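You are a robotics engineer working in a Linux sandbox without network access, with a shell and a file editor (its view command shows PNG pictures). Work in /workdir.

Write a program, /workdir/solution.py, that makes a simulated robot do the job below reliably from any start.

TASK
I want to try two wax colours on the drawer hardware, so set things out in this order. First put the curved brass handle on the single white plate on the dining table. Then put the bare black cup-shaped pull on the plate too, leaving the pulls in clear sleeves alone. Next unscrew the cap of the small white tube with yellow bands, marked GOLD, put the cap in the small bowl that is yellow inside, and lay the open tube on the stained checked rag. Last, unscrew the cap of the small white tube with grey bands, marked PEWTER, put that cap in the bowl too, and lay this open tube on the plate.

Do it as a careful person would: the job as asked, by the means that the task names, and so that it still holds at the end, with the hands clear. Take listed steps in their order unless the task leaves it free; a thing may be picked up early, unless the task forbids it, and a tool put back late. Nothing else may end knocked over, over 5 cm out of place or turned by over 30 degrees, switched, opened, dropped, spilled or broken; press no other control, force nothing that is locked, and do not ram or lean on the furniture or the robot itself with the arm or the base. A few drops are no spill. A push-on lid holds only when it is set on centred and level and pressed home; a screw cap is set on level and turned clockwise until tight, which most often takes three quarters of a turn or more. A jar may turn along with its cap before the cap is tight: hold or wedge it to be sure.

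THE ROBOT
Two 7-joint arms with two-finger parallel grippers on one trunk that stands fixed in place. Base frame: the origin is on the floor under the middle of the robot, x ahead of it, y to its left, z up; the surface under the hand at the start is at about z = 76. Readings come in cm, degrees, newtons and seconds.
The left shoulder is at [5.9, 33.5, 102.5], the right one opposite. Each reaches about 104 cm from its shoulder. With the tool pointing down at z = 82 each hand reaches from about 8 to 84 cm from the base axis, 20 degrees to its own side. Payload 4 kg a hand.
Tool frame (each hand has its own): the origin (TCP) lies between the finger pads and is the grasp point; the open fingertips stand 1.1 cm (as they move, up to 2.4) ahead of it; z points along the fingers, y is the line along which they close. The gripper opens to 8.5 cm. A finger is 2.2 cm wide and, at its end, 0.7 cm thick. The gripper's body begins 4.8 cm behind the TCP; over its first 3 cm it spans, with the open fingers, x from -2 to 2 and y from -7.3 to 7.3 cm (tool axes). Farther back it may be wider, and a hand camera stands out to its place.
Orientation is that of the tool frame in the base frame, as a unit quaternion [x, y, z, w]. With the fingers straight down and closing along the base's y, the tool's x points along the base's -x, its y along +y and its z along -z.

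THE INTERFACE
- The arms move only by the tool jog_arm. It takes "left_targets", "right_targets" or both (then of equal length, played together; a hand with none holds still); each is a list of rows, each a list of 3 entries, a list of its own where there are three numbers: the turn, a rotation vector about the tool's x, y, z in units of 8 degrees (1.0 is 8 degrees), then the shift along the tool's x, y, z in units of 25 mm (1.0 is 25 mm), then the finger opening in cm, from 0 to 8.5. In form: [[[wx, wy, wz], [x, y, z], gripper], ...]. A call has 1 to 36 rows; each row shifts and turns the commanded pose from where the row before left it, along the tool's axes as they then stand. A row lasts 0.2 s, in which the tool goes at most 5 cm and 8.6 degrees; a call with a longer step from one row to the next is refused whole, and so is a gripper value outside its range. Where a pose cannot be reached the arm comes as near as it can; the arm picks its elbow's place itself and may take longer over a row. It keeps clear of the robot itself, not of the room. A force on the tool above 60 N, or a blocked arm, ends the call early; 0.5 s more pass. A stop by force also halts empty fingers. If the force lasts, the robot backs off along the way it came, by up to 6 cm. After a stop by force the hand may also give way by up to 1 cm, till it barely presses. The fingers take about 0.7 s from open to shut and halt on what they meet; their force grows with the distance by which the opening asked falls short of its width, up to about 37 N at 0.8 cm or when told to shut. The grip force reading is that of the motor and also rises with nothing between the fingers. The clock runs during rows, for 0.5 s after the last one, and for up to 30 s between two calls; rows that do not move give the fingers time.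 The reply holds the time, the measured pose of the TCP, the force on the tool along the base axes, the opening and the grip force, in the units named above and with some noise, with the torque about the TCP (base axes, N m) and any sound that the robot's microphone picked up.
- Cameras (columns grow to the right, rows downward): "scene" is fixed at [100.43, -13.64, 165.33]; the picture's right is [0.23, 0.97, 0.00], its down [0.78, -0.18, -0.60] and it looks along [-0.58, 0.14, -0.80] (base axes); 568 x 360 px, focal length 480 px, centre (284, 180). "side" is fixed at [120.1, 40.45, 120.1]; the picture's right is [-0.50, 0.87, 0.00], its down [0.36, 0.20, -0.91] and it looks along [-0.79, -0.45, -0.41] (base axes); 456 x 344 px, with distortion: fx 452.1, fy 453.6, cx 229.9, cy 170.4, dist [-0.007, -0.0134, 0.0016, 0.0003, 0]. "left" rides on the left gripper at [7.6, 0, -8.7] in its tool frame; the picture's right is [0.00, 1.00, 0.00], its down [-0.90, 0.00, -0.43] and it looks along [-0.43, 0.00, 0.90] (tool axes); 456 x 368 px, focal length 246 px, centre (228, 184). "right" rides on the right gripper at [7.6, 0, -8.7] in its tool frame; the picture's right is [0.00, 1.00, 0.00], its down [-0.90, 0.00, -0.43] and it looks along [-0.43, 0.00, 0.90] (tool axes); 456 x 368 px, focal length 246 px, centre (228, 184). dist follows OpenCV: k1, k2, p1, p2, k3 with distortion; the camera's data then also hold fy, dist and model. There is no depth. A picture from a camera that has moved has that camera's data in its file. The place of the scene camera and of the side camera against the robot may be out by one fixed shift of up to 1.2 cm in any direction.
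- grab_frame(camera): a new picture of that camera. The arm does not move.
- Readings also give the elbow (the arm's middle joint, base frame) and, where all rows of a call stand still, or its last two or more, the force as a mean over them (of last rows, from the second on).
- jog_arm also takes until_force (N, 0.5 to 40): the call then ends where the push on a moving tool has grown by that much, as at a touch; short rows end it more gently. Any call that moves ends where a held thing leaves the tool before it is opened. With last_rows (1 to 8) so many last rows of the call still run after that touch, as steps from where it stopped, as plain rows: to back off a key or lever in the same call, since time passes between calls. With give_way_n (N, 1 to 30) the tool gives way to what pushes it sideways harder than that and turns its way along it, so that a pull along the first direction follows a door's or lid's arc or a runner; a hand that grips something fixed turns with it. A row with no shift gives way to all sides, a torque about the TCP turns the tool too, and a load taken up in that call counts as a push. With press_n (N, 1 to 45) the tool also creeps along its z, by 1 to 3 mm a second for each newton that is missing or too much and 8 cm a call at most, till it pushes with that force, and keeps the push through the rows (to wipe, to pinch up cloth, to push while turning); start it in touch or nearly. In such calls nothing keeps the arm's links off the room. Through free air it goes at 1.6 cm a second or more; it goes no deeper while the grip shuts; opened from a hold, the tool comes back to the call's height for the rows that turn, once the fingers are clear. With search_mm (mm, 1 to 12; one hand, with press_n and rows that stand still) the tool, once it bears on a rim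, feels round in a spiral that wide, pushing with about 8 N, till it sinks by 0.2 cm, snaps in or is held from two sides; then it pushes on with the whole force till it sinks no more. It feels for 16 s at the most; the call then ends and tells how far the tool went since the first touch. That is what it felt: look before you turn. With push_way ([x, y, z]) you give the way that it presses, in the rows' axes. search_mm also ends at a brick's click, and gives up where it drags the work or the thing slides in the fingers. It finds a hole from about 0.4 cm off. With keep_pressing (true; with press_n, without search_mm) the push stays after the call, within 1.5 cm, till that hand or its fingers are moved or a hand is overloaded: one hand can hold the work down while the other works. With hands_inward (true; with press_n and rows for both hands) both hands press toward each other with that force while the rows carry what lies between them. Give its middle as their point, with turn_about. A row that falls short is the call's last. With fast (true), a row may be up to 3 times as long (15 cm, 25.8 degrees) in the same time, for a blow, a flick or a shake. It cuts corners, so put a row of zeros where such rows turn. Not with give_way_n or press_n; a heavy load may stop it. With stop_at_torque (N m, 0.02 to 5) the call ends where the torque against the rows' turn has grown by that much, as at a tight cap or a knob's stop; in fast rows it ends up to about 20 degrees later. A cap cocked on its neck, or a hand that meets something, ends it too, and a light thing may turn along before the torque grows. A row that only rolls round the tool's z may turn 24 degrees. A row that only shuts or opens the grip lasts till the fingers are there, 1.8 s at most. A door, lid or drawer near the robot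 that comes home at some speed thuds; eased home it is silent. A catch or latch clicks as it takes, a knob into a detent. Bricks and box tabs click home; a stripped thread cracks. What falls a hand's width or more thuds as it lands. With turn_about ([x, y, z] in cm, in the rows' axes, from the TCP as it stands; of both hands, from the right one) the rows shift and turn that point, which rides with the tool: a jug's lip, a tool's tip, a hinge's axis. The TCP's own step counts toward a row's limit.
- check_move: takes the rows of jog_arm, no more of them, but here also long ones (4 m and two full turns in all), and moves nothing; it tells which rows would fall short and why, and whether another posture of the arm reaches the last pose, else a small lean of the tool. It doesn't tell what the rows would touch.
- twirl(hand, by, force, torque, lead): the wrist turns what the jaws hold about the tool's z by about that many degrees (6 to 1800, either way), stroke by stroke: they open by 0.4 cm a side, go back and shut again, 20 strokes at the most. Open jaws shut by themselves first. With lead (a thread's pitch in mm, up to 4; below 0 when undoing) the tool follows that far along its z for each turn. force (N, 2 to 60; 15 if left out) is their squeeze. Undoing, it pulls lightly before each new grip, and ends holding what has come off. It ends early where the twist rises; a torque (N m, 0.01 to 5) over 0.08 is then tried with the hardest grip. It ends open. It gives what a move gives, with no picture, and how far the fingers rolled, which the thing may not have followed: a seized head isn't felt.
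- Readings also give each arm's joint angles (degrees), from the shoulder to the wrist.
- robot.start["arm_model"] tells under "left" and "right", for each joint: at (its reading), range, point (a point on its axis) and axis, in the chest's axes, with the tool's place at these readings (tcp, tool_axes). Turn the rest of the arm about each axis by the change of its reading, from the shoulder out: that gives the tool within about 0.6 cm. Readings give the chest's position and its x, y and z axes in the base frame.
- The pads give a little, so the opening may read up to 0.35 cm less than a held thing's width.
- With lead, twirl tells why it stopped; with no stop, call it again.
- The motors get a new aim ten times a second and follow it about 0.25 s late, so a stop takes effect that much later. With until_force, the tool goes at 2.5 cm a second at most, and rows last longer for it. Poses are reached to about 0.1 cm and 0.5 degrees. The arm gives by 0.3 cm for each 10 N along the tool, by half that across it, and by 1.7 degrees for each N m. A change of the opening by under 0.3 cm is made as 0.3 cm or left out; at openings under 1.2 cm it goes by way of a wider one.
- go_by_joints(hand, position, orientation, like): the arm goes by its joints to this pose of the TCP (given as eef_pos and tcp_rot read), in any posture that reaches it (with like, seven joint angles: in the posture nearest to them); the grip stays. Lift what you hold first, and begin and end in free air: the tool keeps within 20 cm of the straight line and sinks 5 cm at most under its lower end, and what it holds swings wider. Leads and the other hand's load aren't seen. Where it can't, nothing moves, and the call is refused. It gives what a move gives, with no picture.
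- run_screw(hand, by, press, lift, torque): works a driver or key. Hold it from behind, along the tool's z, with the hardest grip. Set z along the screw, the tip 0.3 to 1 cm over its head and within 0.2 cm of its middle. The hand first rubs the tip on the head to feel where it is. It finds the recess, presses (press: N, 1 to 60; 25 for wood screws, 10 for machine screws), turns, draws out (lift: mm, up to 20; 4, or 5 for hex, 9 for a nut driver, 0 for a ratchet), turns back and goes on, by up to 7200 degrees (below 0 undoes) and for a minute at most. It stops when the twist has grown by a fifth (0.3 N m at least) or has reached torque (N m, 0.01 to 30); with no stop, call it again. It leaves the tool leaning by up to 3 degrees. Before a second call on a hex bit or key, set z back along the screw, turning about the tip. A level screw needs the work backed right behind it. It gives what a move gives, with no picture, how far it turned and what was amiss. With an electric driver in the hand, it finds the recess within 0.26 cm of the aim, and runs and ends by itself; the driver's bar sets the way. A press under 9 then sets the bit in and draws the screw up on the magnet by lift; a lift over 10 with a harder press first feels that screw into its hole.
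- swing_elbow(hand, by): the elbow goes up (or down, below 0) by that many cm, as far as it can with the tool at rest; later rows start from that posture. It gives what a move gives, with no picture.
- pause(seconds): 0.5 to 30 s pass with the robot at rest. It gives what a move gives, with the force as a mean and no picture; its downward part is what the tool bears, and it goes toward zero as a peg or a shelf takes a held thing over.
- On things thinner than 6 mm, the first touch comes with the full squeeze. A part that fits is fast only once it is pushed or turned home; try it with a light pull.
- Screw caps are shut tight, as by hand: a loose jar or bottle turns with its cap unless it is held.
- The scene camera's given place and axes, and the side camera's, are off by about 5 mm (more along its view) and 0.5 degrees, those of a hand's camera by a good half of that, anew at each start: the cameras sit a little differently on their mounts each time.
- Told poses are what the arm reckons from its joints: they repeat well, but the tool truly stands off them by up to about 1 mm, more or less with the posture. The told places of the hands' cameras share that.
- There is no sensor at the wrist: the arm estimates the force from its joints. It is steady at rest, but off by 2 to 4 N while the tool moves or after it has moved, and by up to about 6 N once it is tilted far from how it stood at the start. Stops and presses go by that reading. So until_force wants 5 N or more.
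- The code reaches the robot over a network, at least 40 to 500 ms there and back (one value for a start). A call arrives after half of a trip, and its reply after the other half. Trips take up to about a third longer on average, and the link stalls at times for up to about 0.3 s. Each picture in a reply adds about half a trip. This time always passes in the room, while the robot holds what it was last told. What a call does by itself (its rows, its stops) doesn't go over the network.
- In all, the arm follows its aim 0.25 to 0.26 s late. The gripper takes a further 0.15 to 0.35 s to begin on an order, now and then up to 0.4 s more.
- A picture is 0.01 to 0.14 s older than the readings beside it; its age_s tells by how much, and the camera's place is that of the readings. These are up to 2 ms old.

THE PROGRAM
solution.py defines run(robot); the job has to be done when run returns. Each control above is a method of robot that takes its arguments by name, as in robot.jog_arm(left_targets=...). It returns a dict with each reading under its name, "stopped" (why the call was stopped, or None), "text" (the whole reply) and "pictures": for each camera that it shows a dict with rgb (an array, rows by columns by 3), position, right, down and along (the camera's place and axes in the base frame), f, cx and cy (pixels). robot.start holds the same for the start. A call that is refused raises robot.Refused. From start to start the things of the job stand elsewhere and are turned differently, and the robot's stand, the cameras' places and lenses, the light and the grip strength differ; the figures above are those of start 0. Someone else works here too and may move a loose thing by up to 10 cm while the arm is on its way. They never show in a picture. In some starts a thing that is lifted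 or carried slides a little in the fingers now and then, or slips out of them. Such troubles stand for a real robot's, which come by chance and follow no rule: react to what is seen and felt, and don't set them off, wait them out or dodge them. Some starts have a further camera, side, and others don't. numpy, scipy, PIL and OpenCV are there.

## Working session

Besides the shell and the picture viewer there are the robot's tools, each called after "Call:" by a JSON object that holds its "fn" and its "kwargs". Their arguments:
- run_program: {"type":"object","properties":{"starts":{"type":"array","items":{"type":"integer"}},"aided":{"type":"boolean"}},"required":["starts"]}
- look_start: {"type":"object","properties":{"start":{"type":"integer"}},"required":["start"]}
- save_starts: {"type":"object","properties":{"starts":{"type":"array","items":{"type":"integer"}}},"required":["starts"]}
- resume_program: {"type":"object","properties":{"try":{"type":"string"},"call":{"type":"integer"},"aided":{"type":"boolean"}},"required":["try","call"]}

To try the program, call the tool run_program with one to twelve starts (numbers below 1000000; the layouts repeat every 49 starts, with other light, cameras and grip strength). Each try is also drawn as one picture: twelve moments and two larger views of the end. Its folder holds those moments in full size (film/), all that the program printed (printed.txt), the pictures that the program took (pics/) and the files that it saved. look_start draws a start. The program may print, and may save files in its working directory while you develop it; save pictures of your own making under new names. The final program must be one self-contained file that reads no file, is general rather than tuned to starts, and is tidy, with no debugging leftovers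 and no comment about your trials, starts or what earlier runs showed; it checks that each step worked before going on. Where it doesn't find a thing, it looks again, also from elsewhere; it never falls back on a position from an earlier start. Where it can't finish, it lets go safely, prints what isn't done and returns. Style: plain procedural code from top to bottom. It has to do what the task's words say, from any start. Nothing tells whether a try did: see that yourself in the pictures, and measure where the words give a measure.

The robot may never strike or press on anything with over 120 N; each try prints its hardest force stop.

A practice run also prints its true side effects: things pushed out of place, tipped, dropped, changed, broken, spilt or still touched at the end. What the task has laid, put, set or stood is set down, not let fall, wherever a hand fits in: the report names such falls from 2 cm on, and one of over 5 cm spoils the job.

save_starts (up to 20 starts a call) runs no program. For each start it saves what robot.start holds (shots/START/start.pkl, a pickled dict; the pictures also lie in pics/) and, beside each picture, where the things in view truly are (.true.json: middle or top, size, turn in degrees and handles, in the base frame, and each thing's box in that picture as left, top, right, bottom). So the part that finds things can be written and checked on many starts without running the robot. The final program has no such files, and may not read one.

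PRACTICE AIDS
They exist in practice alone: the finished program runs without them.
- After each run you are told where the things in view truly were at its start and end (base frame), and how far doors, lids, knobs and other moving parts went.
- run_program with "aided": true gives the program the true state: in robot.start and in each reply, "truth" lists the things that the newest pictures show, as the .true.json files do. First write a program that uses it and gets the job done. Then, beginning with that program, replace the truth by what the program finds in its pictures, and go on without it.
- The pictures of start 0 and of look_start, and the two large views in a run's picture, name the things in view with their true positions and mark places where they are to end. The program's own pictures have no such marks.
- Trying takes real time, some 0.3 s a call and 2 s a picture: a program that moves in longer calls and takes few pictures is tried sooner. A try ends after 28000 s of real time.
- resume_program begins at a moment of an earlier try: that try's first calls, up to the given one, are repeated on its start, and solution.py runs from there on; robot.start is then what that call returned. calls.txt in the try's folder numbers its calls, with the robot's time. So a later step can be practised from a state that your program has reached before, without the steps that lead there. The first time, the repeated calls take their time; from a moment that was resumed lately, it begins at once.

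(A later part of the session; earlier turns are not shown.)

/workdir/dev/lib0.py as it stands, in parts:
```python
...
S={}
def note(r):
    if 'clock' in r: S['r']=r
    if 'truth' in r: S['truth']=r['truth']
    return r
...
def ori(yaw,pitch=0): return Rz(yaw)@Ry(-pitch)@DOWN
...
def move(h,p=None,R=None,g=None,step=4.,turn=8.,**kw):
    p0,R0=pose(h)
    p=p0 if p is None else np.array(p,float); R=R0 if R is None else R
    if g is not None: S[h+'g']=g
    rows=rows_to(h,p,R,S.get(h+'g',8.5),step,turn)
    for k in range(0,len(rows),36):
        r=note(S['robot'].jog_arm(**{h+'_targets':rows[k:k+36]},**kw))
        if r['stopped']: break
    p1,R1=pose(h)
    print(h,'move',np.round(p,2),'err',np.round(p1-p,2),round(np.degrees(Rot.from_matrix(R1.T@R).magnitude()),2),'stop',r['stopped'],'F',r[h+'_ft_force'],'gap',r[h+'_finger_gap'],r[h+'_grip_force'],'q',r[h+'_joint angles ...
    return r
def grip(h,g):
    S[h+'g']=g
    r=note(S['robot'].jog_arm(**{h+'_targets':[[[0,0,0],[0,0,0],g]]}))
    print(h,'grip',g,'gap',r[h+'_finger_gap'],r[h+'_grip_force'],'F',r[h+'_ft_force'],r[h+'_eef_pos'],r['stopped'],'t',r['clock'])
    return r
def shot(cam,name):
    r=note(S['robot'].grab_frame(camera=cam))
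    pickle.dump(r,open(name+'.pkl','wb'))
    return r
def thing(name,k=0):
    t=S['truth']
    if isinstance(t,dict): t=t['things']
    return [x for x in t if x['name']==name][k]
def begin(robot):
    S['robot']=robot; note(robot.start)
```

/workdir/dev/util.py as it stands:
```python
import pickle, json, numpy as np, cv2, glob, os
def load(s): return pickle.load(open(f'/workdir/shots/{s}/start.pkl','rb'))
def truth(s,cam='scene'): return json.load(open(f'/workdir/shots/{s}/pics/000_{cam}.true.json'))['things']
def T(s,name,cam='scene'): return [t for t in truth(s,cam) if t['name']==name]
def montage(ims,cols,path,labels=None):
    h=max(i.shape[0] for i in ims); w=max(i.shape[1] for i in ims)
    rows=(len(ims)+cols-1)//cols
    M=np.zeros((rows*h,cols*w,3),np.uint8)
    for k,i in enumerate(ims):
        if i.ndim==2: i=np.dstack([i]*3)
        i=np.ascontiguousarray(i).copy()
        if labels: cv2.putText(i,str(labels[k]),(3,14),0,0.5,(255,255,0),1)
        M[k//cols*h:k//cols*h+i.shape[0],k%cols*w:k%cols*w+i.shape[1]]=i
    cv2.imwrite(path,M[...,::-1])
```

View /workdir/view/a.png

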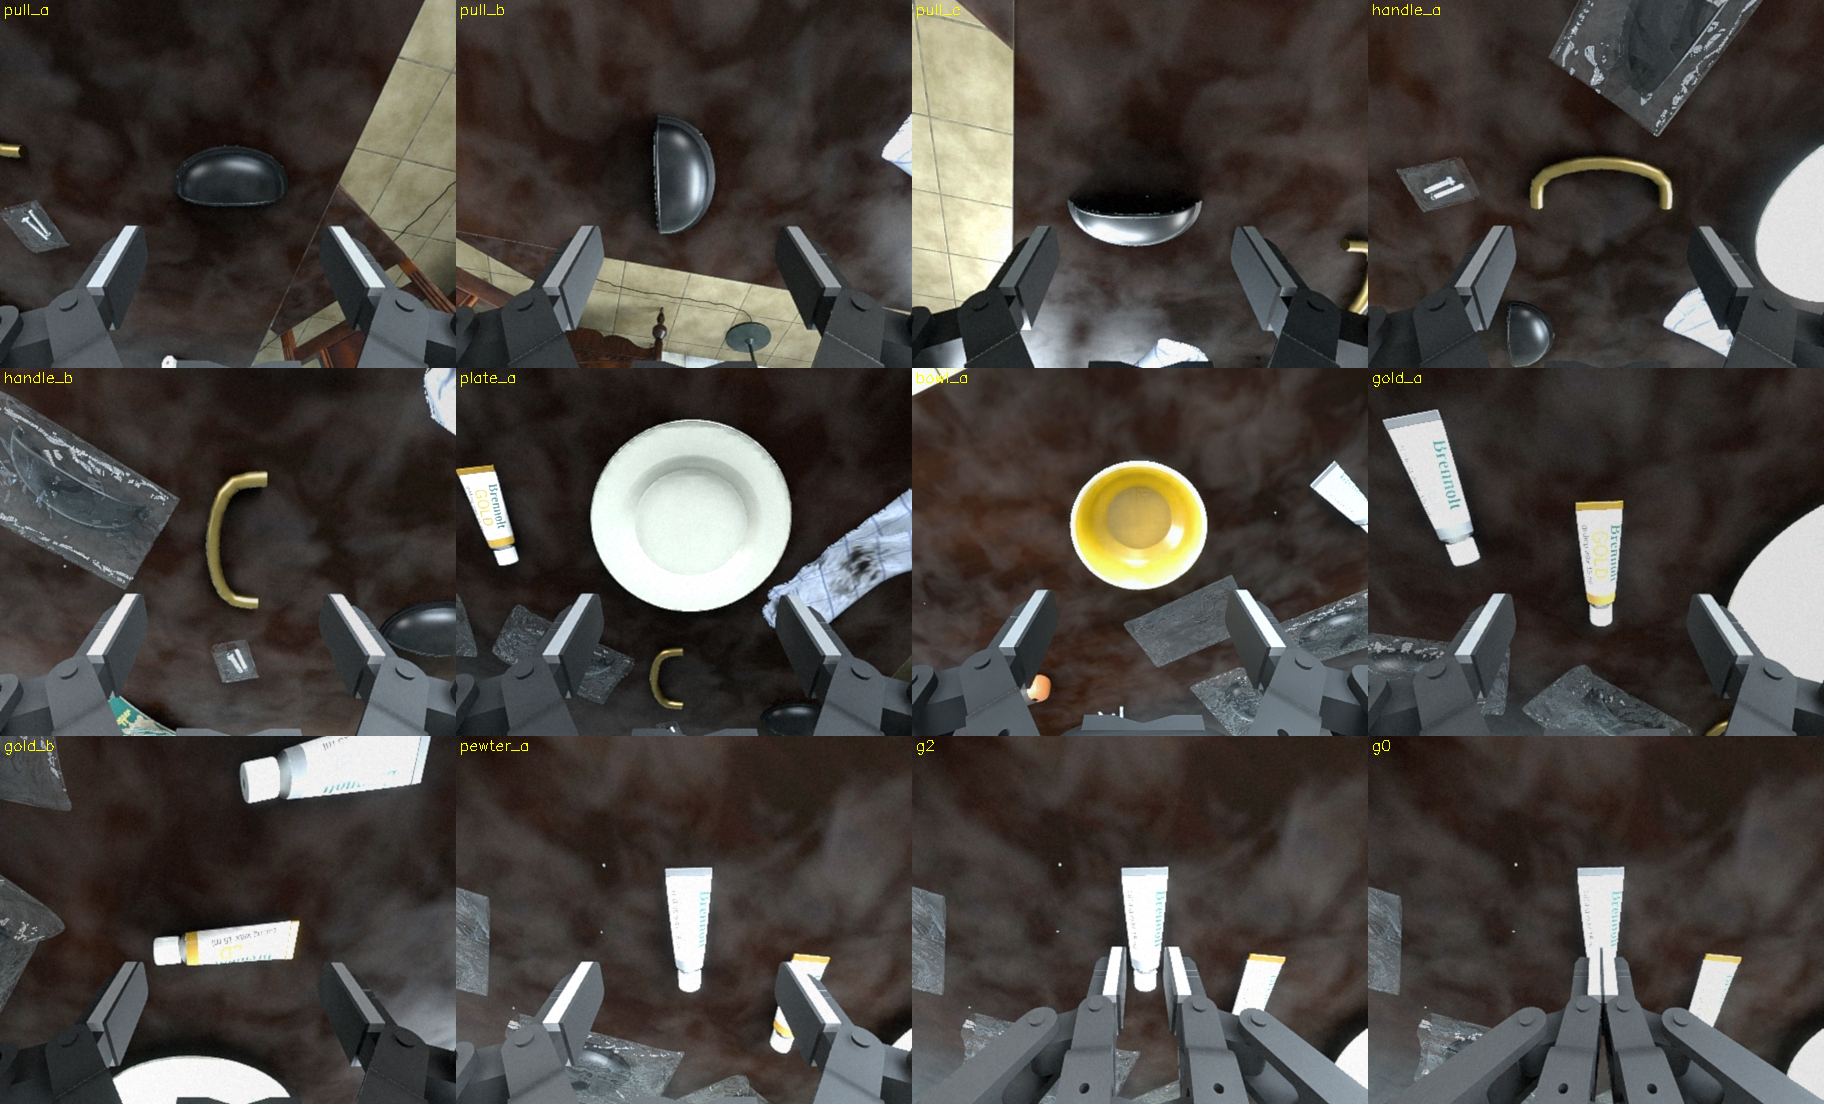

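```bash
cd /workdir/dev; cat >> util.py <<'E'
def proj(p,P):
    d=np.asarray(P,float)-p['position']; z=d@p['along']
    return np.stack([p['cx']+p['f']*(d@p['right'])/z, p['cy']+p.get('fy',p['f'])*(d@p['down'])/z],-1)
def rect(p,c,yaw,z,half=7,res=30):
    a=np.radians(yaw); u=np.array([np.cos(a),np.sin(a),0]); v=np.array([-np.sin(a),np.cos(a),0])
    g=(np.arange(int(2*half*res))+.5)/res-half
    P=np.array([c[0],c[1],z])+g[None,:,None]*u-g[:,None,None]*v
    uv=proj(p,P).astype(np.float32)-0.5
    return cv2.remap(p['rgb'],uv[...,0],uv[...,1],cv2.INTER_CUBIC)
def grid(im,half=7,res=30):
    o=im.copy()
    for k in range(int(2*half)+1):
        c=(255,0,0) if k==half else (0,255,0)
        cv2.line(o,(k*res,0),(k*res,9999),c,1); cv2.line(o,(0,k*res),(9999,k*res),c,1)
    return cv2.addWeighted(o,.3,im,.7,0)
E
python3 -c "
from util import *
L=lambda n:list(pickle.load(open(f'../runs/004_start0/{n}.pkl','rb'))['pictures'].values())[0]
ims=[]
for n in ['handle_a','handle_b']: ims.append(grid(rect(L(n),[64,10.8],-166,76.5)))
for n in ['pull_a','pull_b']: ims.append(grid(cv2.convertScaleAbs(rect(L(n),[66.3,30],103,76.1),alpha=2)))
ims.append(grid(rect(L('gold_a'),[46.6,-8.6],20,77.2)))
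ims.append(grid(rect(L('gold_b'),[46.6,-8.6],20,76.9)))
ims.append(grid(rect(L('plate_a'),[43.5,8.6],0,78,10,21),10,21))
ims.append(grid(rect(L('bowl_a'),[40.1,-39.2],0,80.6)))
montage(ims,4,'../view/a.png')
"
```

```text
(no output)
```

View /workdir/view/a.png

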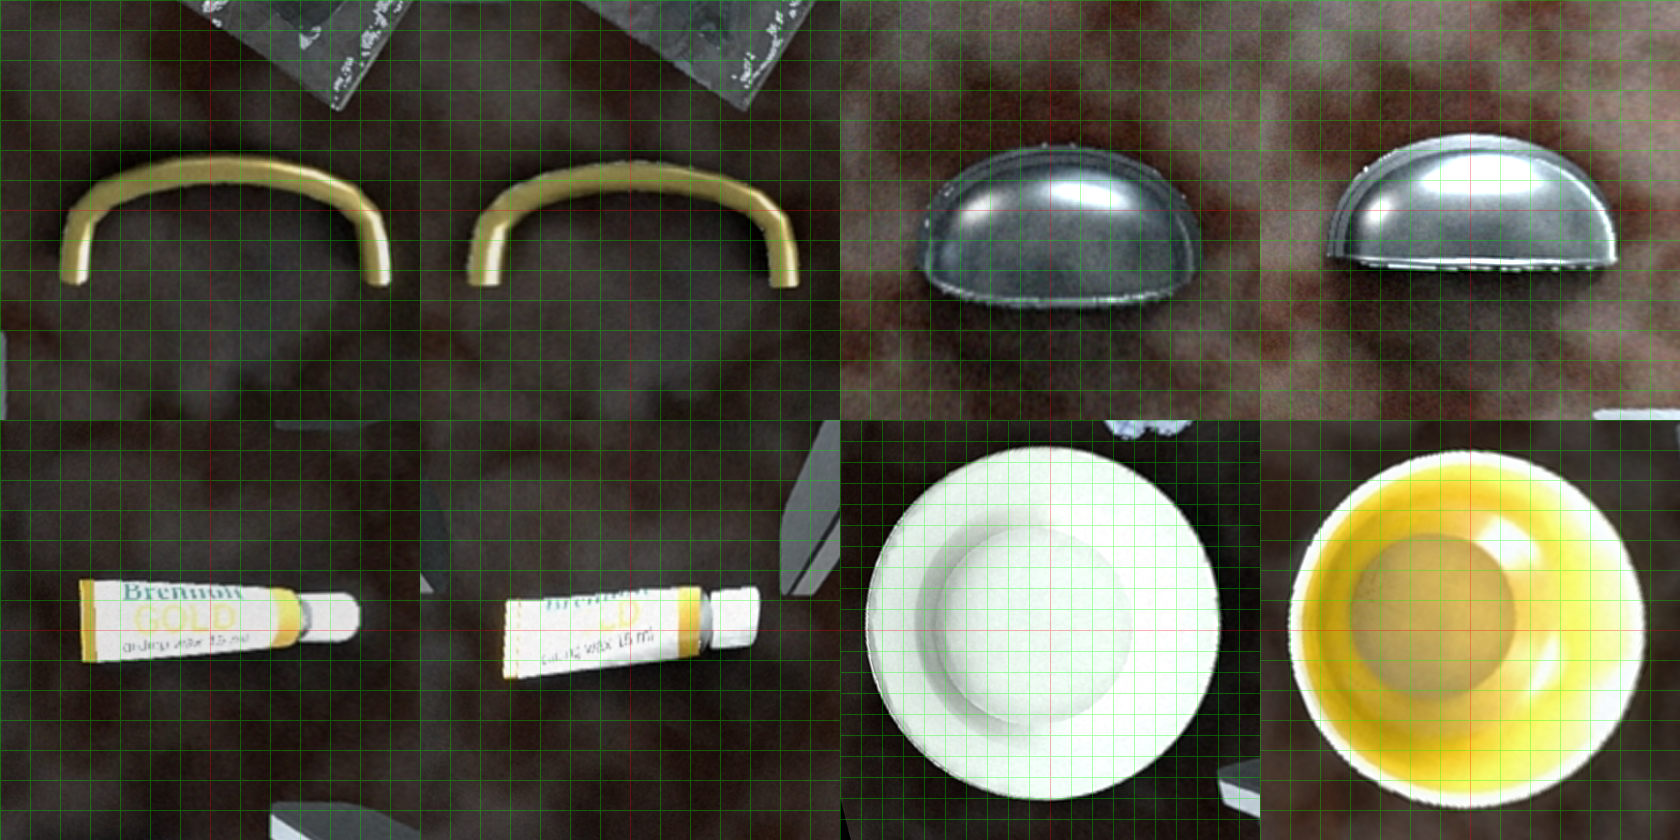

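```bash
cd /workdir; cat >> dev/lib0.py <<'E'
def u(a): return np.array([np.cos(np.radians(a)),np.sin(np.radians(a)),0.])
def at(c,z): return np.array([c[0],c[1],z],float)
def tell(*names):
    for n in names:
        for t in S['truth']:
            if t['name']==n: print('   T',n,t['centre'],t.get('yaw'),t.get('tilt'),{k:v for k,v in t.items() if k not in('name','centre','yaw','tilt','size','box')})
E
cat dev/lib0.py > solution.py; cat >> solution.py <<'E'
def run(robot):
    begin(robot)
    T={n:thing(n) for n in ['cup pull','curved brass handle','tea plate','gold wax tube','small bowl','pewter wax tube']}
    P=np.array(T['tea plate']['centre'])
    h='left'
    grip(h,0)
    for d in [0,4.6,5.2,6,7]:
        move(h,at(P+u(110)*d,81.2),ori(20))
        move(h,at(P+u(110)*d,78.5),step=0.15,until_force=5)
    tell('tea plate')
    move(h,at(P,86))
    t=T['curved brass handle']; c=np.array(t['centre'])+u(t['yaw']+90)*1.65
    move(h,at(c,84),ori(14),g=3.5); move(h,at(c,78.55),step=1)
    grip(h,0); tell(t['name']); shot(h,'h0')
    move(h,at(c,84),step=1); tell(t['name']); shot(h,'h1')
    d=P+u(-70)*5.6
    move(h,at(d,84),ori(20)); move(h,at(d,78.5),step=0.3,until_force=5); tell(t['name'],'tea plate')
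    grip(h,2.5); tell(t['name']); move(h,at(d,86)); tell(t['name'])
    t=T['cup pull']; c=np.array(t['centre'])
    move(h,at(c,85),ori(103),g=6.5); move(h,at(c,78.35),step=1)
    grip(h,3.4); tell(t['name']); shot(h,'p0')
    move(h,at(c,84),step=1); tell(t['name']); shot(h,'p1')
    d=P+u(110)*4
    move(h,at(d,84),ori(20)); tell(t['name']); move(h,at(d,78.5),step=0.3,until_force=5); tell(t['name'],'tea plate')
    grip(h,5.5); tell(t['name']); move(h,at(d,88)); tell(t['name']); shot(h,'p2')
    t=T['gold wax tube']; c=np.array(t['centre'])+u(20)*0.8
    move('right',[45,-32,98],ori(-10))
    move(h,at(c,86),ori(110),g=4.5)
    move(h,at(c,84),ori(200),g=4.5);shot(h,'t00'); move(h,at(c,78.55),step=1)
    grip(h,1.8); tell(t['name'],'tube cap'); shot(h,'t0')
    grip(h,1.2); tell(t['name'],'tube cap')
    move(h,at(c,86),step=1); tell(t['name'],'tube cap'); shot(h,'t1')
E
```

```text
(no output)
```

Call:
{"fn": "run_program", "kwargs": {"starts": [0], "aided": true}}

```text
start 0: the program ran to its end; ended at 75 s after 43 calls; force stops 0; side effects: gold tube is still touched; picture: runs/005_start0/film.png
truly, at the start (base frame, cm): curved brass handle middle [64.0, 10.8, 76.5], turned -166.0 degrees; tea plate middle [43.5, 8.6, 77.0], turned 6.0 degrees; cup pull middle [66.3, 30.0, 77.1], turned 103.0 degrees; gold wax tube middle [46.6, -8.6, 76.7], turned 110.0 degrees; small bowl middle [40.1, -39.2, 78.3], turned -133.0 degrees; checked rag middle [42.9, 28.0, 76.3], its own corners [[37.8, 36.7, 76.8], [35.5, 26.0, 76.3], [52.8, 20.3, 76.1], [53.7, 24.9, 76.6]], 100% lying open; pewter wax tube middle [45.3, -19.0, 76.7], turned 120.0 degrees; tube cap middle [48.5, -17.1, 77.2], turned 120.0 degrees; tube cap middle [50.1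, -7.3, 77.2], turned 110.0 degrees; pull sleeve middle [61.9, -19.3, 77.0], its own corners [[65.4, -11.6, 76.8], [56.2, -12.8, 76.4], [59.2, -27.1, 77.0], [67.3, -25.7, 77.0]], 92% lying open; wrapped cup pull middle [62.2, -20.4, 77.2], turned 100.0 degrees; pull sleeve middle [62.7, -1.8, 77.0], its own corners [[55.8, -6.7, 76.9], [64.4, -10.3, 76.4], [69.0, 3.6, 77.0], [61.2, 6.4, 77.0]], 93% lying open; wrapped cup pull middle [63.0, -0.7, 77.2], turned -110.0 degrees; empty sleeve middle [56.0, -37.8, 76.1], its own corners [[52.7, -46.2, 76.2], [61.9, -44.5, 76.3], [59.2, -29.8, 76.1], [50.2, -31.4, 76.3]], 100% lying open; machine screw middle [75.2, 14.5, 76.4], turned 37.0 degrees; machine screw middle [75.8, 14.2, 76.4], turned -142.0 degrees
truly, at the end (base frame, cm): curved brass handle middle [44.8, 4.6, 78.0], turned -160.0 degrees; tea plate middle [43.5, 8.7, 77.0], turned 6.0 degrees; cup pull middle [65.9, 29.9, 77.1], turned 103.0 degrees; gold wax tube middle [46.5, -8.7, 84.2], turned 111.0 degrees; small bowl middle [40.1, -39.2, 78.3], turned -133.0 degrees; checked rag middle [42.9, 28.0, 76.3], its own corners [[37.8, 36.7, 76.8], [35.5, 26.0, 76.3], [52.8, 20.3, 76.1], [53.7, 24.9, 76.6]], 100% lying open; pewter wax tube middle [45.3, -19.0, 76.7], turned 120.0 degrees; tube cap middle [50.0, -7.3, 84.6], turned 111.0 degrees; tube cap middle [48.5, -17.1, 77.2], turned 120.0 degrees; pull sleeve middle [62.6, -1.8, 76.9], its own corners [[55.8, -6.7, 76.7], [64.4, -10.3, 76.4], [69.0, 3.6, 77.0], [61.3, 6.4, 77.1]], 93% lying open; wrapped cup pull middle [63.0, -0.7, 77.2], turned -110.0 degrees; pull sleeve middle [61.9, -19.3, 77.0], its own corners [[65.4, -11.6, 76.8], [56.2, -12.8, 76.4], [59.2, -27.1, 77.0], [67.3, -25.7, 77.0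]], 92% lying open; wrapped cup pull middle [62.2, -20.4, 77.2], turned 100.0 degrees; empty sleeve middle [56.0, -37.8, 76.1], its own corners [[52.7, -46.2, 76.2], [61.9, -44.5, 76.3], [59.2, -29.8, 76.1], [50.2, -31.4, 76.3]], 100% lying open; pull sleeve middle [73.2, -35.0, 77.0], its own corners [[65.3, -32.2, 76.8], [67.3, -41.4, 76.4], [81.3, -37.1, 77.0], [79.2, -29.2, 77.1]], 92% lying open; wrapped cup pull middle [74.3, -34.7, 77.2], turned -165.0 degrees
5] t 52.6
   T cup pull [65.9, 29.9, 77.1] 103.0 0 {'foot_top_z': [76.0, 78.3]}
left move [42.13 12.36 78.5 ] err [-0.01 -0.06  1.15] 0.34 stop stopped in row 17 (left hand): the force on the tool changed by as much as was asked; the commanded pose now lies on the row's line, as far along as the tool got F [-0.2, -1.1, 1.4] gap 3.53 0.0 q [13.6, 37.9, -23.1, 110.8, 24.3, 35.9, 107.4] t 56.7
   T cup pull [65.9, 29.9, 77.1] 103.0 0 {'foot_top_z': [76.0, 78.3]}
   T tea plate [43.5, 8.7, 77.0] 6.0 0 {'foot_top_z': [76.0, 78.0]}
left grip 5.5 gap 5.49 0.0 F [-0.9, -1.2, 0.2] [42.17, 12.39, 79.65] None t 57.9
   T cup pull [65.9, 29.9, 77.1] 103.0 0 {'foot_top_z': [76.0, 78.3]}
left move [42.13 12.36 88.  ] err [-0.03 -0.01  0.02] 0.21 stop None F [-0.7, -1.2, -0.7] gap 5.49 0.0 q [8.8, 29.5, -29.4, 105.9, 18.5, 49.3, 112.6] t 59.1
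   T cup pull [65.9, 29.9, 77.1] 103.0 0 {'foot_top_z': [76.0, 78.3]}
right move [ 45. -32.  98.] err [-0.07 -0.01  0.01] 0.17 stop None F [-1.2, 1.0, 0.7] gap 8.53 0.2 q [-31.3, 20.3, -43.5, 100.8, 15.4, 64.9, 153.1] t 61.0
left move [47.35 -8.33 86.  ] err [ 0.09 -0.    0.03] 0.26 stop None F [-0.5, -0.6, 0.2] gap 4.5 0.1 q [42.8, 46.9, -4.0, 70.3, 3.3, 63.1, 23.1] t 64.0
left move [47.35 -8.33 84.  ] err [-0.11 -0.03  0.01] 0.23 stop None F [0.1, -0.1, 1.4] gap 4.5 0.1 q [54.5, 48.3, 18.6, 73.0, -15.9, 60.9, -54.1] t 67.0
left move [47.35 -8.33 78.55] err [ 0.1   0.04 -0.01] 0.0 stop None F [-0.2, -0.9, 1.4] gap 4.5 0.0 q [53.7, 52.7, 17.3, 75.1, -16.9, 54.5, -53.0] t 69.1
left grip 1.8 gap 2.36 17.8 F [-0.2, -1.0, 1.4] [47.46, -8.3, 78.58] None t 71.1
   T gold wax tube [46.7, -8.7, 76.7] 111.0 83 {'foot_top_z': [75.1, 78.3]}
   T tube cap [50.2, -7.3, 77.1] 111.0 83 {'foot_top_z': [76.2, 78.1]}
   T tube cap [48.5, -17.1, 77.2] 120.0 83 {'foot_top_z': [76.2, 78.1]}
left grip 1.2 gap 2.33 34.9 F [-0.3, -1.0, 1.3] [47.46, -8.3, 78.58] None t 72.3
   T gold wax tube [46.7, -8.7, 76.7] 111.0 83 {'foot_top_z': [75.1, 78.3]}
   T tube cap [50.2, -7.3, 77.1] 111.0 83 {'foot_top_z': [76.2, 78.1]}
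   T tube cap [48.5, -17.1, 77.2] 120.0 83 {'foot_top_z': [76.2, 78.1]}
left move [47.35 -8.33 86.  ] err [-0.05  0.01  0.05] 0.0 stop None F [0.1, -1.5, -1.4] gap 2.33 35.3 q [55.0, 47.0, 19.8, 71.7, -16.1, 63.7, -53.9] t 74.5
   T gold wax tube [46.5, -8.7, 84.2] 111.0 83 {'foot_top_z': [82.6, 85.7]}
   T tube cap [50.0, -7.3, 84.6] 111.0 83 {'foot_top_z': [83.7, 85.5]}
   T tube cap [48.5, -17.1, 77.2] 120.0 83 {'foot_top_z': [76.2, 78.1]}
```

```bash
cd /workdir; head -42 runs/005_start0/printed.txt | sed 's/stopped in row.*tool got/TOUCH/; s/ q \[.*//' | cut -c1-170; cd dev; python3 -c "
from util import *
ns='h0 h1 p0 p1 p2 t00 t0 t1'.split()
montage([list(pickle.load(open(f'../runs/005_start0/{n}.pkl','rb'))['pictures'].values())[0]['rgb'] for n in ns],4,'../view/a.png',ns)
"
```

```text
left grip 0 gap 0.0 28.6 F [0.0, 0.1, 0.2] [48.84, 23.68, 101.37] None t 1.4
left move [43.5  8.6 81.2] err [ 0.03 -0.05 -0.02] 0.24 stop None F [-0.7, 0.1, 0.4] gap 0.0 28.8
left move [43.5  8.6 78.5] err [ 0.06 -0.05  0.34] 0.16 stop TOUCH F [-0.5, -1.6, 1.6] gap 0.0 28.9
left move [41.93 12.92 81.2 ] err [-0.01 -0.03  0.04] 0.2 stop None F [-1.3, -1.0, 0.6] gap 0.0 28.4
left move [41.93 12.92 78.5 ] err [-0.02 -0.01  0.35] 0.16 stop TOUCH F [-1.1, -0.4, 1.9] gap 0.0 26.3
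left move [41.72 13.49 81.2 ] err [0.02 0.03 0.01] 0.19 stop None F [-0.5, -1.4, 0.1] gap 0.0 28.5
left move [41.72 13.49 78.5 ] err [ 0.02 -0.03  0.81] 0.26 stop TOUCH F [-0.1, -2.2, 0.9] gap 0.0 28.7
left move [41.45 14.24 81.2 ] err [0.   0.   0.02] 0.47 stop None F [-1.1, -1.0, 0.4] gap 0.0 28.7
left move [41.45 14.24 78.5 ] err [0.04 0.02 1.29] 0.11 stop TOUCH F [-0.3, 0.1, 1.2] gap 0.0 28.5
left move [41.11 15.18 81.2 ] err [-0.1  -0.01 -0.03] 0.36 stop None F [-0.5, -0.9, -0.9] gap 0.0 28.5
left move [41.11 15.18 78.5 ] err [-0.02  0.02  1.57] 0.11 stop TOUCH F [-0.7, -1.6, 2.2] gap 0.0 28.1
   T tea plate [43.5, 8.7, 77.0] 6.0 0 {'foot_top_z': [76.0, 78.0]}
left move [43.5  8.6 86. ] err [-0.04 -0.05  0.03] 0.0 stop None F [-0.6, -0.2, -0.7] gap 0.0 28.7
left move [64.4  9.2 84. ] err [ 0.    0.15 -0.14] 0.41 stop None F [-2.3, -1.0, 0.0] gap 3.47 0.0
left move [64.4   9.2  78.55] err [ 0.   -0.07  0.03] 0.23 stop None F [-1.1, -1.2, 1.1] gap 3.47 0.0
left grip 0 gap 0.96 36.6 F [-0.8, -1.2, 0.8] [64.48, 9.12, 78.6] None t 31.9
   T curved brass handle [64.1, 10.4, 76.5] -166.0 0 {'foot_top_z': [75.8, 77.2]}
left move [64.4  9.2 84. ] err [-0.01  0.03  0.01] 0.0 stop None F [-1.2, -0.8, -0.7] gap 0.96 36.4
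   T curved brass handle [63.9, 10.5, 81.9] -166.0 0 {'foot_top_z': [81.2, 82.6]}
left move [45.42  3.34 84.  ] err [-0.05  0.06  0.11] 0.44 stop None F [-1.2, -1.4, -0.8] gap 0.96 36.9
left move [45.42  3.34 78.5 ] err [-0.03  0.05  1.65] 0.16 stop TOUCH F [-0.4, -0.5, 1.0] gap 0.96 36.7
   T curved brass handle [44.8, 4.6, 78.0] -160.0 3 {'foot_top_z': [77.1, 78.8]}
   T tea plate [43.5, 8.7, 77.0] 6.0 0 {'foot_top_z': [76.0, 78.0]}
left grip 2.5 gap 2.51 0.0 F [-0.4, -0.6, 0.9] [45.39, 3.39, 80.16] None t 40.8
   T curved brass handle [44.8, 4.6, 78.0] -160.0 1 {'foot_top_z': [77.2, 78.7]}
left move [45.42  3.34 86.  ] err [ 0.   -0.06  0.04] 0.11 stop None F [-0.9, -1.1, 0.1] gap 2.51 0.0
   T curved brass handle [44.8, 4.6, 78.0] -160.0 1 {'foot_top_z': [77.2, 78.7]}
left move [66.3 30.  85. ] err [-0.12  0.11 -0.14] 0.56 stop None F [-1.1, -1.9, 0.3] gap 6.51 0.1
left move [66.3  30.   78.35] err [-0.02  0.08  0.02] 0.2 stop None F [-1.7, -1.2, 1.2] gap 6.51 0.1
left grip 3.4 gap 3.56 3.8 F [-1.8, -1.2, 4.0] [66.35, 30.06, 78.65] None t 48.2
   T cup pull [66.3, 30.0, 77.3] 103.0 4 {'foot_top_z': [76.0, 78.5]}
left move [66.3 30.  84. ] err [-0.12 -0.03 -3.11] 0.41 stop stopped in row 3 (left hand): the held thing left the tool; the commanded pose is now the measured one F [-0.
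   T cup pull [65.9, 29.9, 77.1] 103.0 0 {'foot_top_z': [76.0, 78.3]}
left move [42.13 12.36 84.  ] err [-0.02 -0.04  0.01] 0.36 stop None F [-0.2, 0.2, 0.8] gap 3.47 0.1
   T cup pull [65.9, 29.9, 77.1] 103.0 0 {'foot_top_z': [76.0, 78.3]}
left move [42.13 12.36 78.5 ] err [-0.01 -0.06  1.15] 0.34 stop TOUCH F [-0.2, -1.1, 1.4] gap 3.53 0.0
   T cup pull [65.9, 29.9, 77.1] 103.0 0 {'foot_top_z': [76.0, 78.3]}
   T tea plate [43.5, 8.7, 77.0] 6.0 0 {'foot_top_z': [76.0, 78.0]}
left grip 5.5 gap 5.49 0.0 F [-0.9, -1.2, 0.2] [42.17, 12.39, 79.65] None t 57.9
   T cup pull [65.9, 29.9, 77.1] 103.0 0 {'foot_top_z': [76.0, 78.3]}
left move [42.13 12.36 88.  ] err [-0.03 -0.01  0.02] 0.21 stop None F [-0.7, -1.2, -0.7] gap 5.49 0.0
   T cup pull [65.9, 29.9, 77.1] 103.0 0 {'foot_top_z': [76.0, 78.3]}
```

View /workdir/view/a.png

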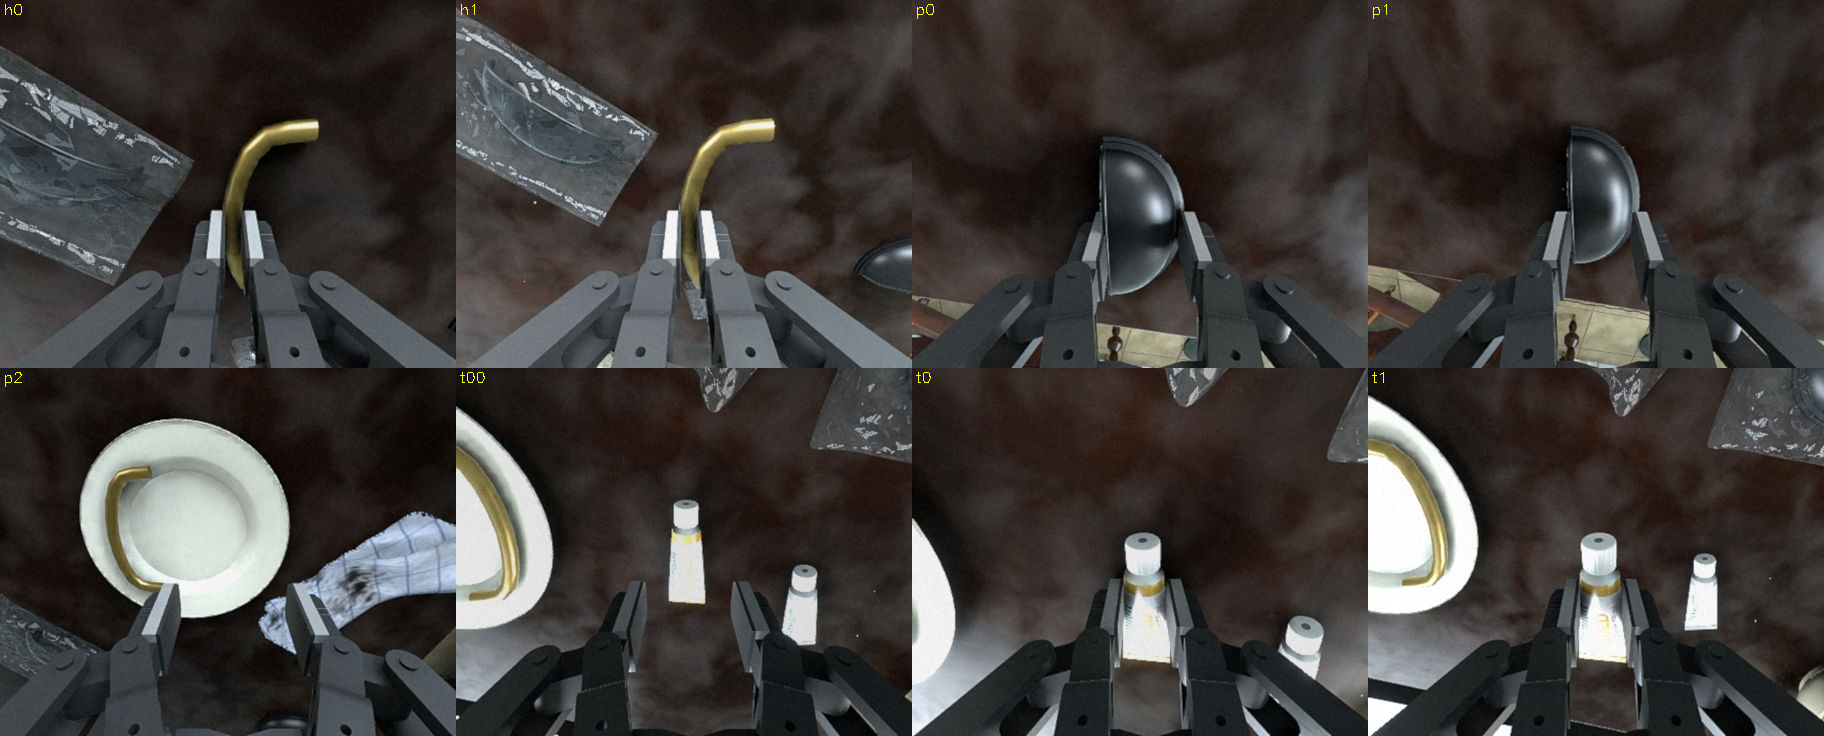

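```bash
cd /workdir; cat runs/005_start0/calls.txt | cut -c1-100 | sed -n '18,26p;40,45p'; python3 - <<'E'
import re
s=open('/workdir/dev/lib0.py').read()
s=s.replace("'stop',r['stopped'],","'stop',(r['stopped'] or '')[28:60],").replace(",'q',r[h+'_joint angles'],'t',r['clock'])",",*(['q',r[h+'_joint angles']] if S.get('q') else []))")
open('/workdir/dev/lib0.py','w').write(s)
E
cat dev/lib0.py > solution.py; cat >> solution.py <<'E'
def run(robot):
    begin(robot)
    h='left'
    for k,(z,g,off) in enumerate([(78.15,0,0),(78.15,3.5,0),(78.05,3.3,0),(78.4,0,0),(78.4,2.9,0),(78.15,0,1.5)]):
        print('--- try',z,g,off)
        t=thing('cup pull'); c=np.array(t['centre'])+u(t['yaw'])*off
        if t['tilt']>10: break
        move(h,at(c,83),ori(t['yaw']),g=6); move(h,at(c,78.5),step=1); move(h,at(c,z),step=.3)
        grip(h,g); tell(t['name']); shot(h,f'p{k}a')
        r=move(h,at(c,81),step=.5); tell(t['name']); shot(h,f'p{k}b')
        if not r['stopped']:
            note(robot.pause(seconds=5));tell(t['name'])
            move(h,at(c,78.4),step=.5)
        grip(h,6); move(h,at(c,83)); tell(t['name'])
E
```

```text
18 34.0 s grab_frame
19 35.9 s jog_arm
20 39.5 s jog_arm
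21 40.8 s jog_arm
22 41.9 s jog_arm
23 44.8 s jog_arm
24 46.8 s jog_arm
25 48.2 s jog_arm
26 48.4 s grab_frame
40 71.2 s grab_frame
41 72.3 s jog_arm
42 74.5 s jog_arm
43 74.7 s grab_frame
```

Call:
{"fn": "run_program", "kwargs": {"starts": [0], "aided": true}}

```text
start 0: the program ran to its end; ended at 82 s after 60 calls; force stops 0; side effects: none; picture: runs/006_start0/film.png
truly, at the start (base frame, cm): curved brass handle middle [64.0, 10.8, 76.5], turned -166.0 degrees; tea plate middle [43.5, 8.6, 77.0], turned 6.0 degrees; cup pull middle [66.3, 30.0, 77.1], turned 103.0 degrees; gold wax tube middle [46.6, -8.6, 76.7], turned 110.0 degrees; small bowl middle [40.1, -39.2, 78.3], turned -133.0 degrees; checked rag middle [42.9, 28.0, 76.3], its own corners [[37.8, 36.7, 76.8], [35.5, 26.0, 76.3], [52.8, 20.3, 76.1], [53.7, 24.9, 76.6]], 100% lying open; pewter wax tube middle [45.3, -19.0, 76.7], turned 120.0 degrees; tube cap middle [48.5, -17.1, 77.2], turned 120.0 degrees; tube cap middle [50.1, -7.3, 77.2], turned 110.0 degrees; pull sleeve middle [61.9, -19.3, 77.0], its own corners [[65.4, -11.6, 76.8], [56.2, -12.8, 76.4], [59.2, -27.1, 77.0], [67.3, -25.7, 77.0]], 92% lying open; wrapped cup pull middle [62.2, -20.4, 77.2], turned 100.0 degrees; pull sleeve middle [62.7, -1.8, 77.0], its own corners [[55.8, -6.7, 76.9], [64.4, -10.3, 76.4], [69.0, 3.6, 77.0], [61.2, 6.4, 77.0]], 93% lying open; wrapped cup pull middle [63.0, -0.7, 77.2], turned -110.0 degrees; empty sleeve middle [56.0, -37.8, 76.1], its own corners [[52.7, -46.2, 76.2], [61.9, -44.5, 76.3], [59.2, -29.8, 76.1], [50.2, -31.4, 76.3]], 100% lying open; machine screw middle [75.2, 14.5, 76.4], turned 37.0 degrees; machine screw middle [75.8, 14.2, 76.4], turned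 -142.0 degrees
truly, at the end (base frame, cm): curved brass handle middle [64.0, 10.8, 76.5], turned -166.0 degrees; tea plate middle [43.5, 8.6, 77.0], turned 6.0 degrees; cup pull middle [67.4, 30.3, 77.1], turned 117.0 degrees; gold wax tube middle [46.6, -8.6, 76.7], turned 110.0 degrees; small bowl middle [40.1, -39.2, 78.3], turned -133.0 degrees; checked rag middle [42.9, 28.0, 76.3], its own corners [[37.8, 36.7, 76.8], [35.5, 26.0, 76.3], [52.8, 20.3, 76.1], [53.7, 24.9, 76.6]], 100% lying open; pewter wax tube middle [45.3, -19.0, 76.7], turned 120.0 degrees; machine screw middle [75.2, 14.5, 76.4], turned 37.0 degrees; screw bag middle [75.8, 14.1, 76.4], its own corners [[79.0, 13.6, 76.2], [77.1, 17.1, 76.2], [72.8, 14.5, 76.5], [74.4, 11.4, 76.5]], 98% lying open; machine screw middle [75.8, 14.2, 76.4], turned -142.0 degrees; tube cap middle [48.5, -17.1, 77.2], turned 120.0 degrees; tube cap middle [50.1, -7.3, 77.2], turned 110.0 degrees; pull sleeve middle [61.9, -19.3, 77.0], its own corners [[65.4, -11.6, 76.8], [56.2, -12.8, 76.4], [59.2, -27.1, 77.0], [67.3, -25.7, 77.0]], 92% lying open; wrapped cup pull middle [62.2, -20.4, 77.2], turned 100.0 degrees; pull sleeve middle [62.7, -1.8, 77.0], its own corners [[55.8, -6.7, 76.9], [64.4, -10.3, 76.4], [69.0, 3.6, 77.0], [61.2, 6.4, 77.0]], 93% lying open; torn blister card middle [90.1, 9.0, 77.5], turned 155.0 degrees
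 [66.9, 30.1, 80.9] 104.0 57 {'foot_top_z': [78.3, 83.5]}
   T cup pull [66.9, 30.1, 80.9] 104.0 57 {'foot_top_z': [78.3, 83.4]}
left move [66.5 30.  78.4] err [0.   0.07 0.03] 0.0 stop  F [-0.1, -0.8, 1.1] gap 1.12 36.6
left grip 6 gap 6.01 0.1 F [-0.1, -0.9, 1.5] [66.5, 30.08, 78.42] None t 53.8
left move [66.5 30.  83. ] err [-0.09 -0.06  0.01] 0.0 stop  F [-0.7, -1.0, -0.7] gap 6.01 0.1
   T cup pull [67.0, 30.3, 77.1] 105.0 0 {'foot_top_z': [76.0, 78.3]}
--- try 78.4 2.9 0
left move [67.  30.3 83. ] err [-0.02  0.01 -0.07] 0.26 stop  F [-0.4, -1.5, 0.5] gap 6.01 0.0
left move [67.  30.3 78.5] err [-0.03  0.04  0.03] 0.0 stop  F [-0.1, -1.4, 0.3] gap 6.01 0.0
left move [67.  30.3 78.4] err [0.09 0.   0.05] 0.0 stop  F [0.3, -1.2, 0.0] gap 6.01 0.0
left grip 2.9 gap 3.25 10.7 F [-0.7, -1.9, 7.8] [67.31, 30.29, 79.06] None t 60.1
   T cup pull [67.2, 30.3, 77.4] 105.0 8 {'foot_top_z': [76.0, 78.8]}
left move [67.  30.3 81. ] err [-0.18  0.02 -0.59] 0.11 stop : the held thing left the tool;  F [-0.9, -0.6, -0.8] gap 2.88 0.0
   T cup pull [66.4, 30.2, 77.1] 105.0 0 {'foot_top_z': [76.0, 78.3]}
left grip 6 gap 5.95 0.0 F [-0.9, -0.6, -0.8] [66.82, 30.32, 80.41] None t 63.1
left move [67.  30.3 83. ] err [-0.08  0.01  0.03] 0.16 stop  F [0.1, -0.7, -0.2] gap 5.95 0.2
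   T cup pull [66.4, 30.2, 77.1] 105.0 0 {'foot_top_z': [76.0, 78.3]}
--- try 78.15 0 1.5
left move [66.01 31.65 83.  ] err [ 0.04 -0.1  -0.03] 0.23 stop  F [-1.9, -1.5, 0.2] gap 5.95 0.0
left move [66.01 31.65 78.5 ] err [0.04 0.07 0.02] 0.26 stop  F [-1.2, -1.2, 0.4] gap 5.95 0.1
left move [66.01 31.65 78.15] err [ 0.04 -0.02  0.  ] 0.11 stop  F [-0.3, -0.9, 0.9] gap 5.95 0.0
left grip 0 gap 1.05 36.7 F [0.7, -0.6, 0.8] [65.98, 31.6, 78.38] stopped in row 1 (left hand): the held thing left the tool; the commanded pose is now the measured one t 69.6
   T cup pull [66.8, 30.3, 78.3] 114.0 56 {'foot_top_z': [75.6, 81.0]}
left move [66.01 31.65 81.  ] err [-0.04  0.04  0.09] 0.0 stop  F [0.0, -0.6, -1.4] gap 1.05 36.8
   T cup pull [66.8, 30.4, 81.0] 114.0 57 {'foot_top_z': [78.3, 83.7]}
   T cup pull [66.8, 30.4, 80.9] 114.0 57 {'foot_top_z': [78.3, 83.6]}
left move [66.01 31.65 78.4 ] err [ 0.05 -0.06 -0.01] 0.0 stop  F [-1.3, -0.3, 2.2] gap 1.05 36.3
left grip 6 gap 6.08 0.1 F [-1.2, -0.4, 1.6] [66.05, 31.59, 78.39] None t 81.0
left move [66.01 31.65 83.  ] err [ 0.01 -0.01 -0.07] 0.0 stop  F [-0.3, -1.8, -1.5] gap 6.08 0.1
   T cup pull [67.4, 30.3, 77.1] 117.0 0 {'foot_top_z': [76.0, 78.3]}
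```

```bash
cd /workdir; cat runs/006_start0/printed.txt | cut -c1-150 | grep -v "gap [56]\." | sed "s/{'foot_top_z'//"
```

```text
--- try 78.15 0 0
left grip 0 gap 1.12 36.8 F [-1.7, -1.5, 6.1] [66.36, 29.95, 78.41] None t 7.5
   T cup pull [66.7, 29.9, 78.3] 104.0 56 : [75.8, 80.8]}
left move [66.3 30.  81. ] err [-0.02  0.05 -0.28] 0.0 stop  F [-1.2, -0.6, -0.8] gap 1.12 36.8
   T cup pull [66.6, 30.0, 80.6] 104.0 57 : [78.1, 83.1]}
   T cup pull [66.6, 30.0, 80.6] 104.0 57 : [78.0, 83.1]}
left move [66.3 30.  78.4] err [ 0.   -0.03  0.02] 0.0 stop  F [-0.5, -0.8, 0.9] gap 1.12 36.8
   T cup pull [67.0, 30.0, 77.1] 104.0 0 : [76.0, 78.3]}
--- try 78.15 3.5 0
left grip 3.5 gap 3.63 4.7 F [-2.3, -1.5, 4.6] [67.16, 29.9, 78.56] None t 24.9
   T cup pull [67.1, 30.0, 77.3] 104.0 4 : [76.0, 78.6]}
left move [67. 30. 81.] err [-0.03  0.08 -1.23] 0.16 stop : the held thing left the tool;  F [-1.1, -1.1, -0.5] gap 3.47 0.1
   T cup pull [66.8, 30.0, 77.1] 104.0 0 : [76.0, 78.3]}
   T cup pull [66.8, 30.0, 77.1] 104.0 0 : [76.0, 78.3]}
--- try 78.05 3.3 0
left grip 3.3 gap 3.56 8.2 F [-0.6, -1.3, 6.1] [66.98, 30.01, 78.61] None t 33.4
   T cup pull [66.9, 30.0, 77.3] 104.0 6 : [76.0, 78.7]}
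left move [66.8 30.  81. ] err [-0.07  0.05 -1.61] 0.16 stop : the held thing left the tool;  F [-0.2, -1.1, -0.5] gap 3.29 0.1
   T cup pull [66.5, 30.0, 77.1] 105.0 0 : [76.0, 78.3]}
   T cup pull [66.5, 30.0, 77.1] 105.0 0 : [76.0, 78.3]}
--- try 78.4 0 0
left grip 0 gap 1.12 37.1 F [-1.7, -1.1, 1.0] [66.5, 29.96, 78.4] None t 42.5
   T cup pull [66.8, 30.1, 78.3] 104.0 57 : [75.7, 80.9]}
left move [66.5 30.  81. ] err [ 0.08 -0.02  0.02] 0.0 stop  F [-0.2, -1.7, -1.4] gap 1.12 36.8
   T cup pull [66.9, 30.1, 80.9] 104.0 57 : [78.3, 83.5]}
   T cup pull [66.9, 30.1, 80.9] 104.0 57 : [78.3, 83.4]}
left move [66.5 30.  78.4] err [0.   0.07 0.03] 0.0 stop  F [-0.1, -0.8, 1.1] gap 1.12 36.6
   T cup pull [67.0, 30.3, 77.1] 105.0 0 : [76.0, 78.3]}
--- try 78.4 2.9 0
left grip 2.9 gap 3.25 10.7 F [-0.7, -1.9, 7.8] [67.31, 30.29, 79.06] None t 60.1
   T cup pull [67.2, 30.3, 77.4] 105.0 8 : [76.0, 78.8]}
left move [67.  30.3 81. ] err [-0.18  0.02 -0.59] 0.11 stop : the held thing left the tool;  F [-0.9, -0.6, -0.8] gap 2.88 0.0
   T cup pull [66.4, 30.2, 77.1] 105.0 0 : [76.0, 78.3]}
   T cup pull [66.4, 30.2, 77.1] 105.0 0 : [76.0, 78.3]}
--- try 78.15 0 1.5
left grip 0 gap 1.05 36.7 F [0.7, -0.6, 0.8] [65.98, 31.6, 78.38] stopped in row 1 (left hand): the held thing left the tool; the commanded pose is no
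   T cup pull [66.8, 30.3, 78.3] 114.0 56 : [75.6, 81.0]}
left move [66.01 31.65 81.  ] err [-0.04  0.04  0.09] 0.0 stop  F [0.0, -0.6, -1.4] gap 1.05 36.8
   T cup pull [66.8, 30.4, 81.0] 114.0 57 : [78.3, 83.7]}
   T cup pull [66.8, 30.4, 80.9] 114.0 57 : [78.3, 83.6]}
left move [66.01 31.65 78.4 ] err [ 0.05 -0.06 -0.01] 0.0 stop  F [-1.3, -0.3, 2.2] gap 1.05 36.3
   T cup pull [67.4, 30.3, 77.1] 117.0 0 : [76.0, 78.3]}
```

```bash
cd /workdir/dev; cat > show.py <<'E'
import sys
from util import *
run=glob.glob(f'/workdir/runs/{sys.argv[1]}_*')[0]
ns=sys.argv[2:]
def L(n):
    if os.path.exists(f'{run}/{n}.pkl'): return list(pickle.load(open(f'{run}/{n}.pkl','rb'))['pictures'].values())[0]['rgb']
    return cv2.imread(sorted(glob.glob(f'{run}/pics/{n}*.png')+glob.glob(f'{run}/{n}*.png'))[0])[...,::-1]
montage([L(n) for n in ns],min(len(ns),4 if len(ns)!=6 else 3),'/workdir/view/a.png',ns)
E
python3 show.py 006 p0a p1a p4a p5b; ls ../runs/006_start0/film
```

```text
00_0s.png
01_6s.png
02_15s.png
03_26s.png
04_32s.png
05_37s.png
06_42s.png
07_50s.png
08_56s.png
09_67s.png
10_78s.png
11_82s.png
```

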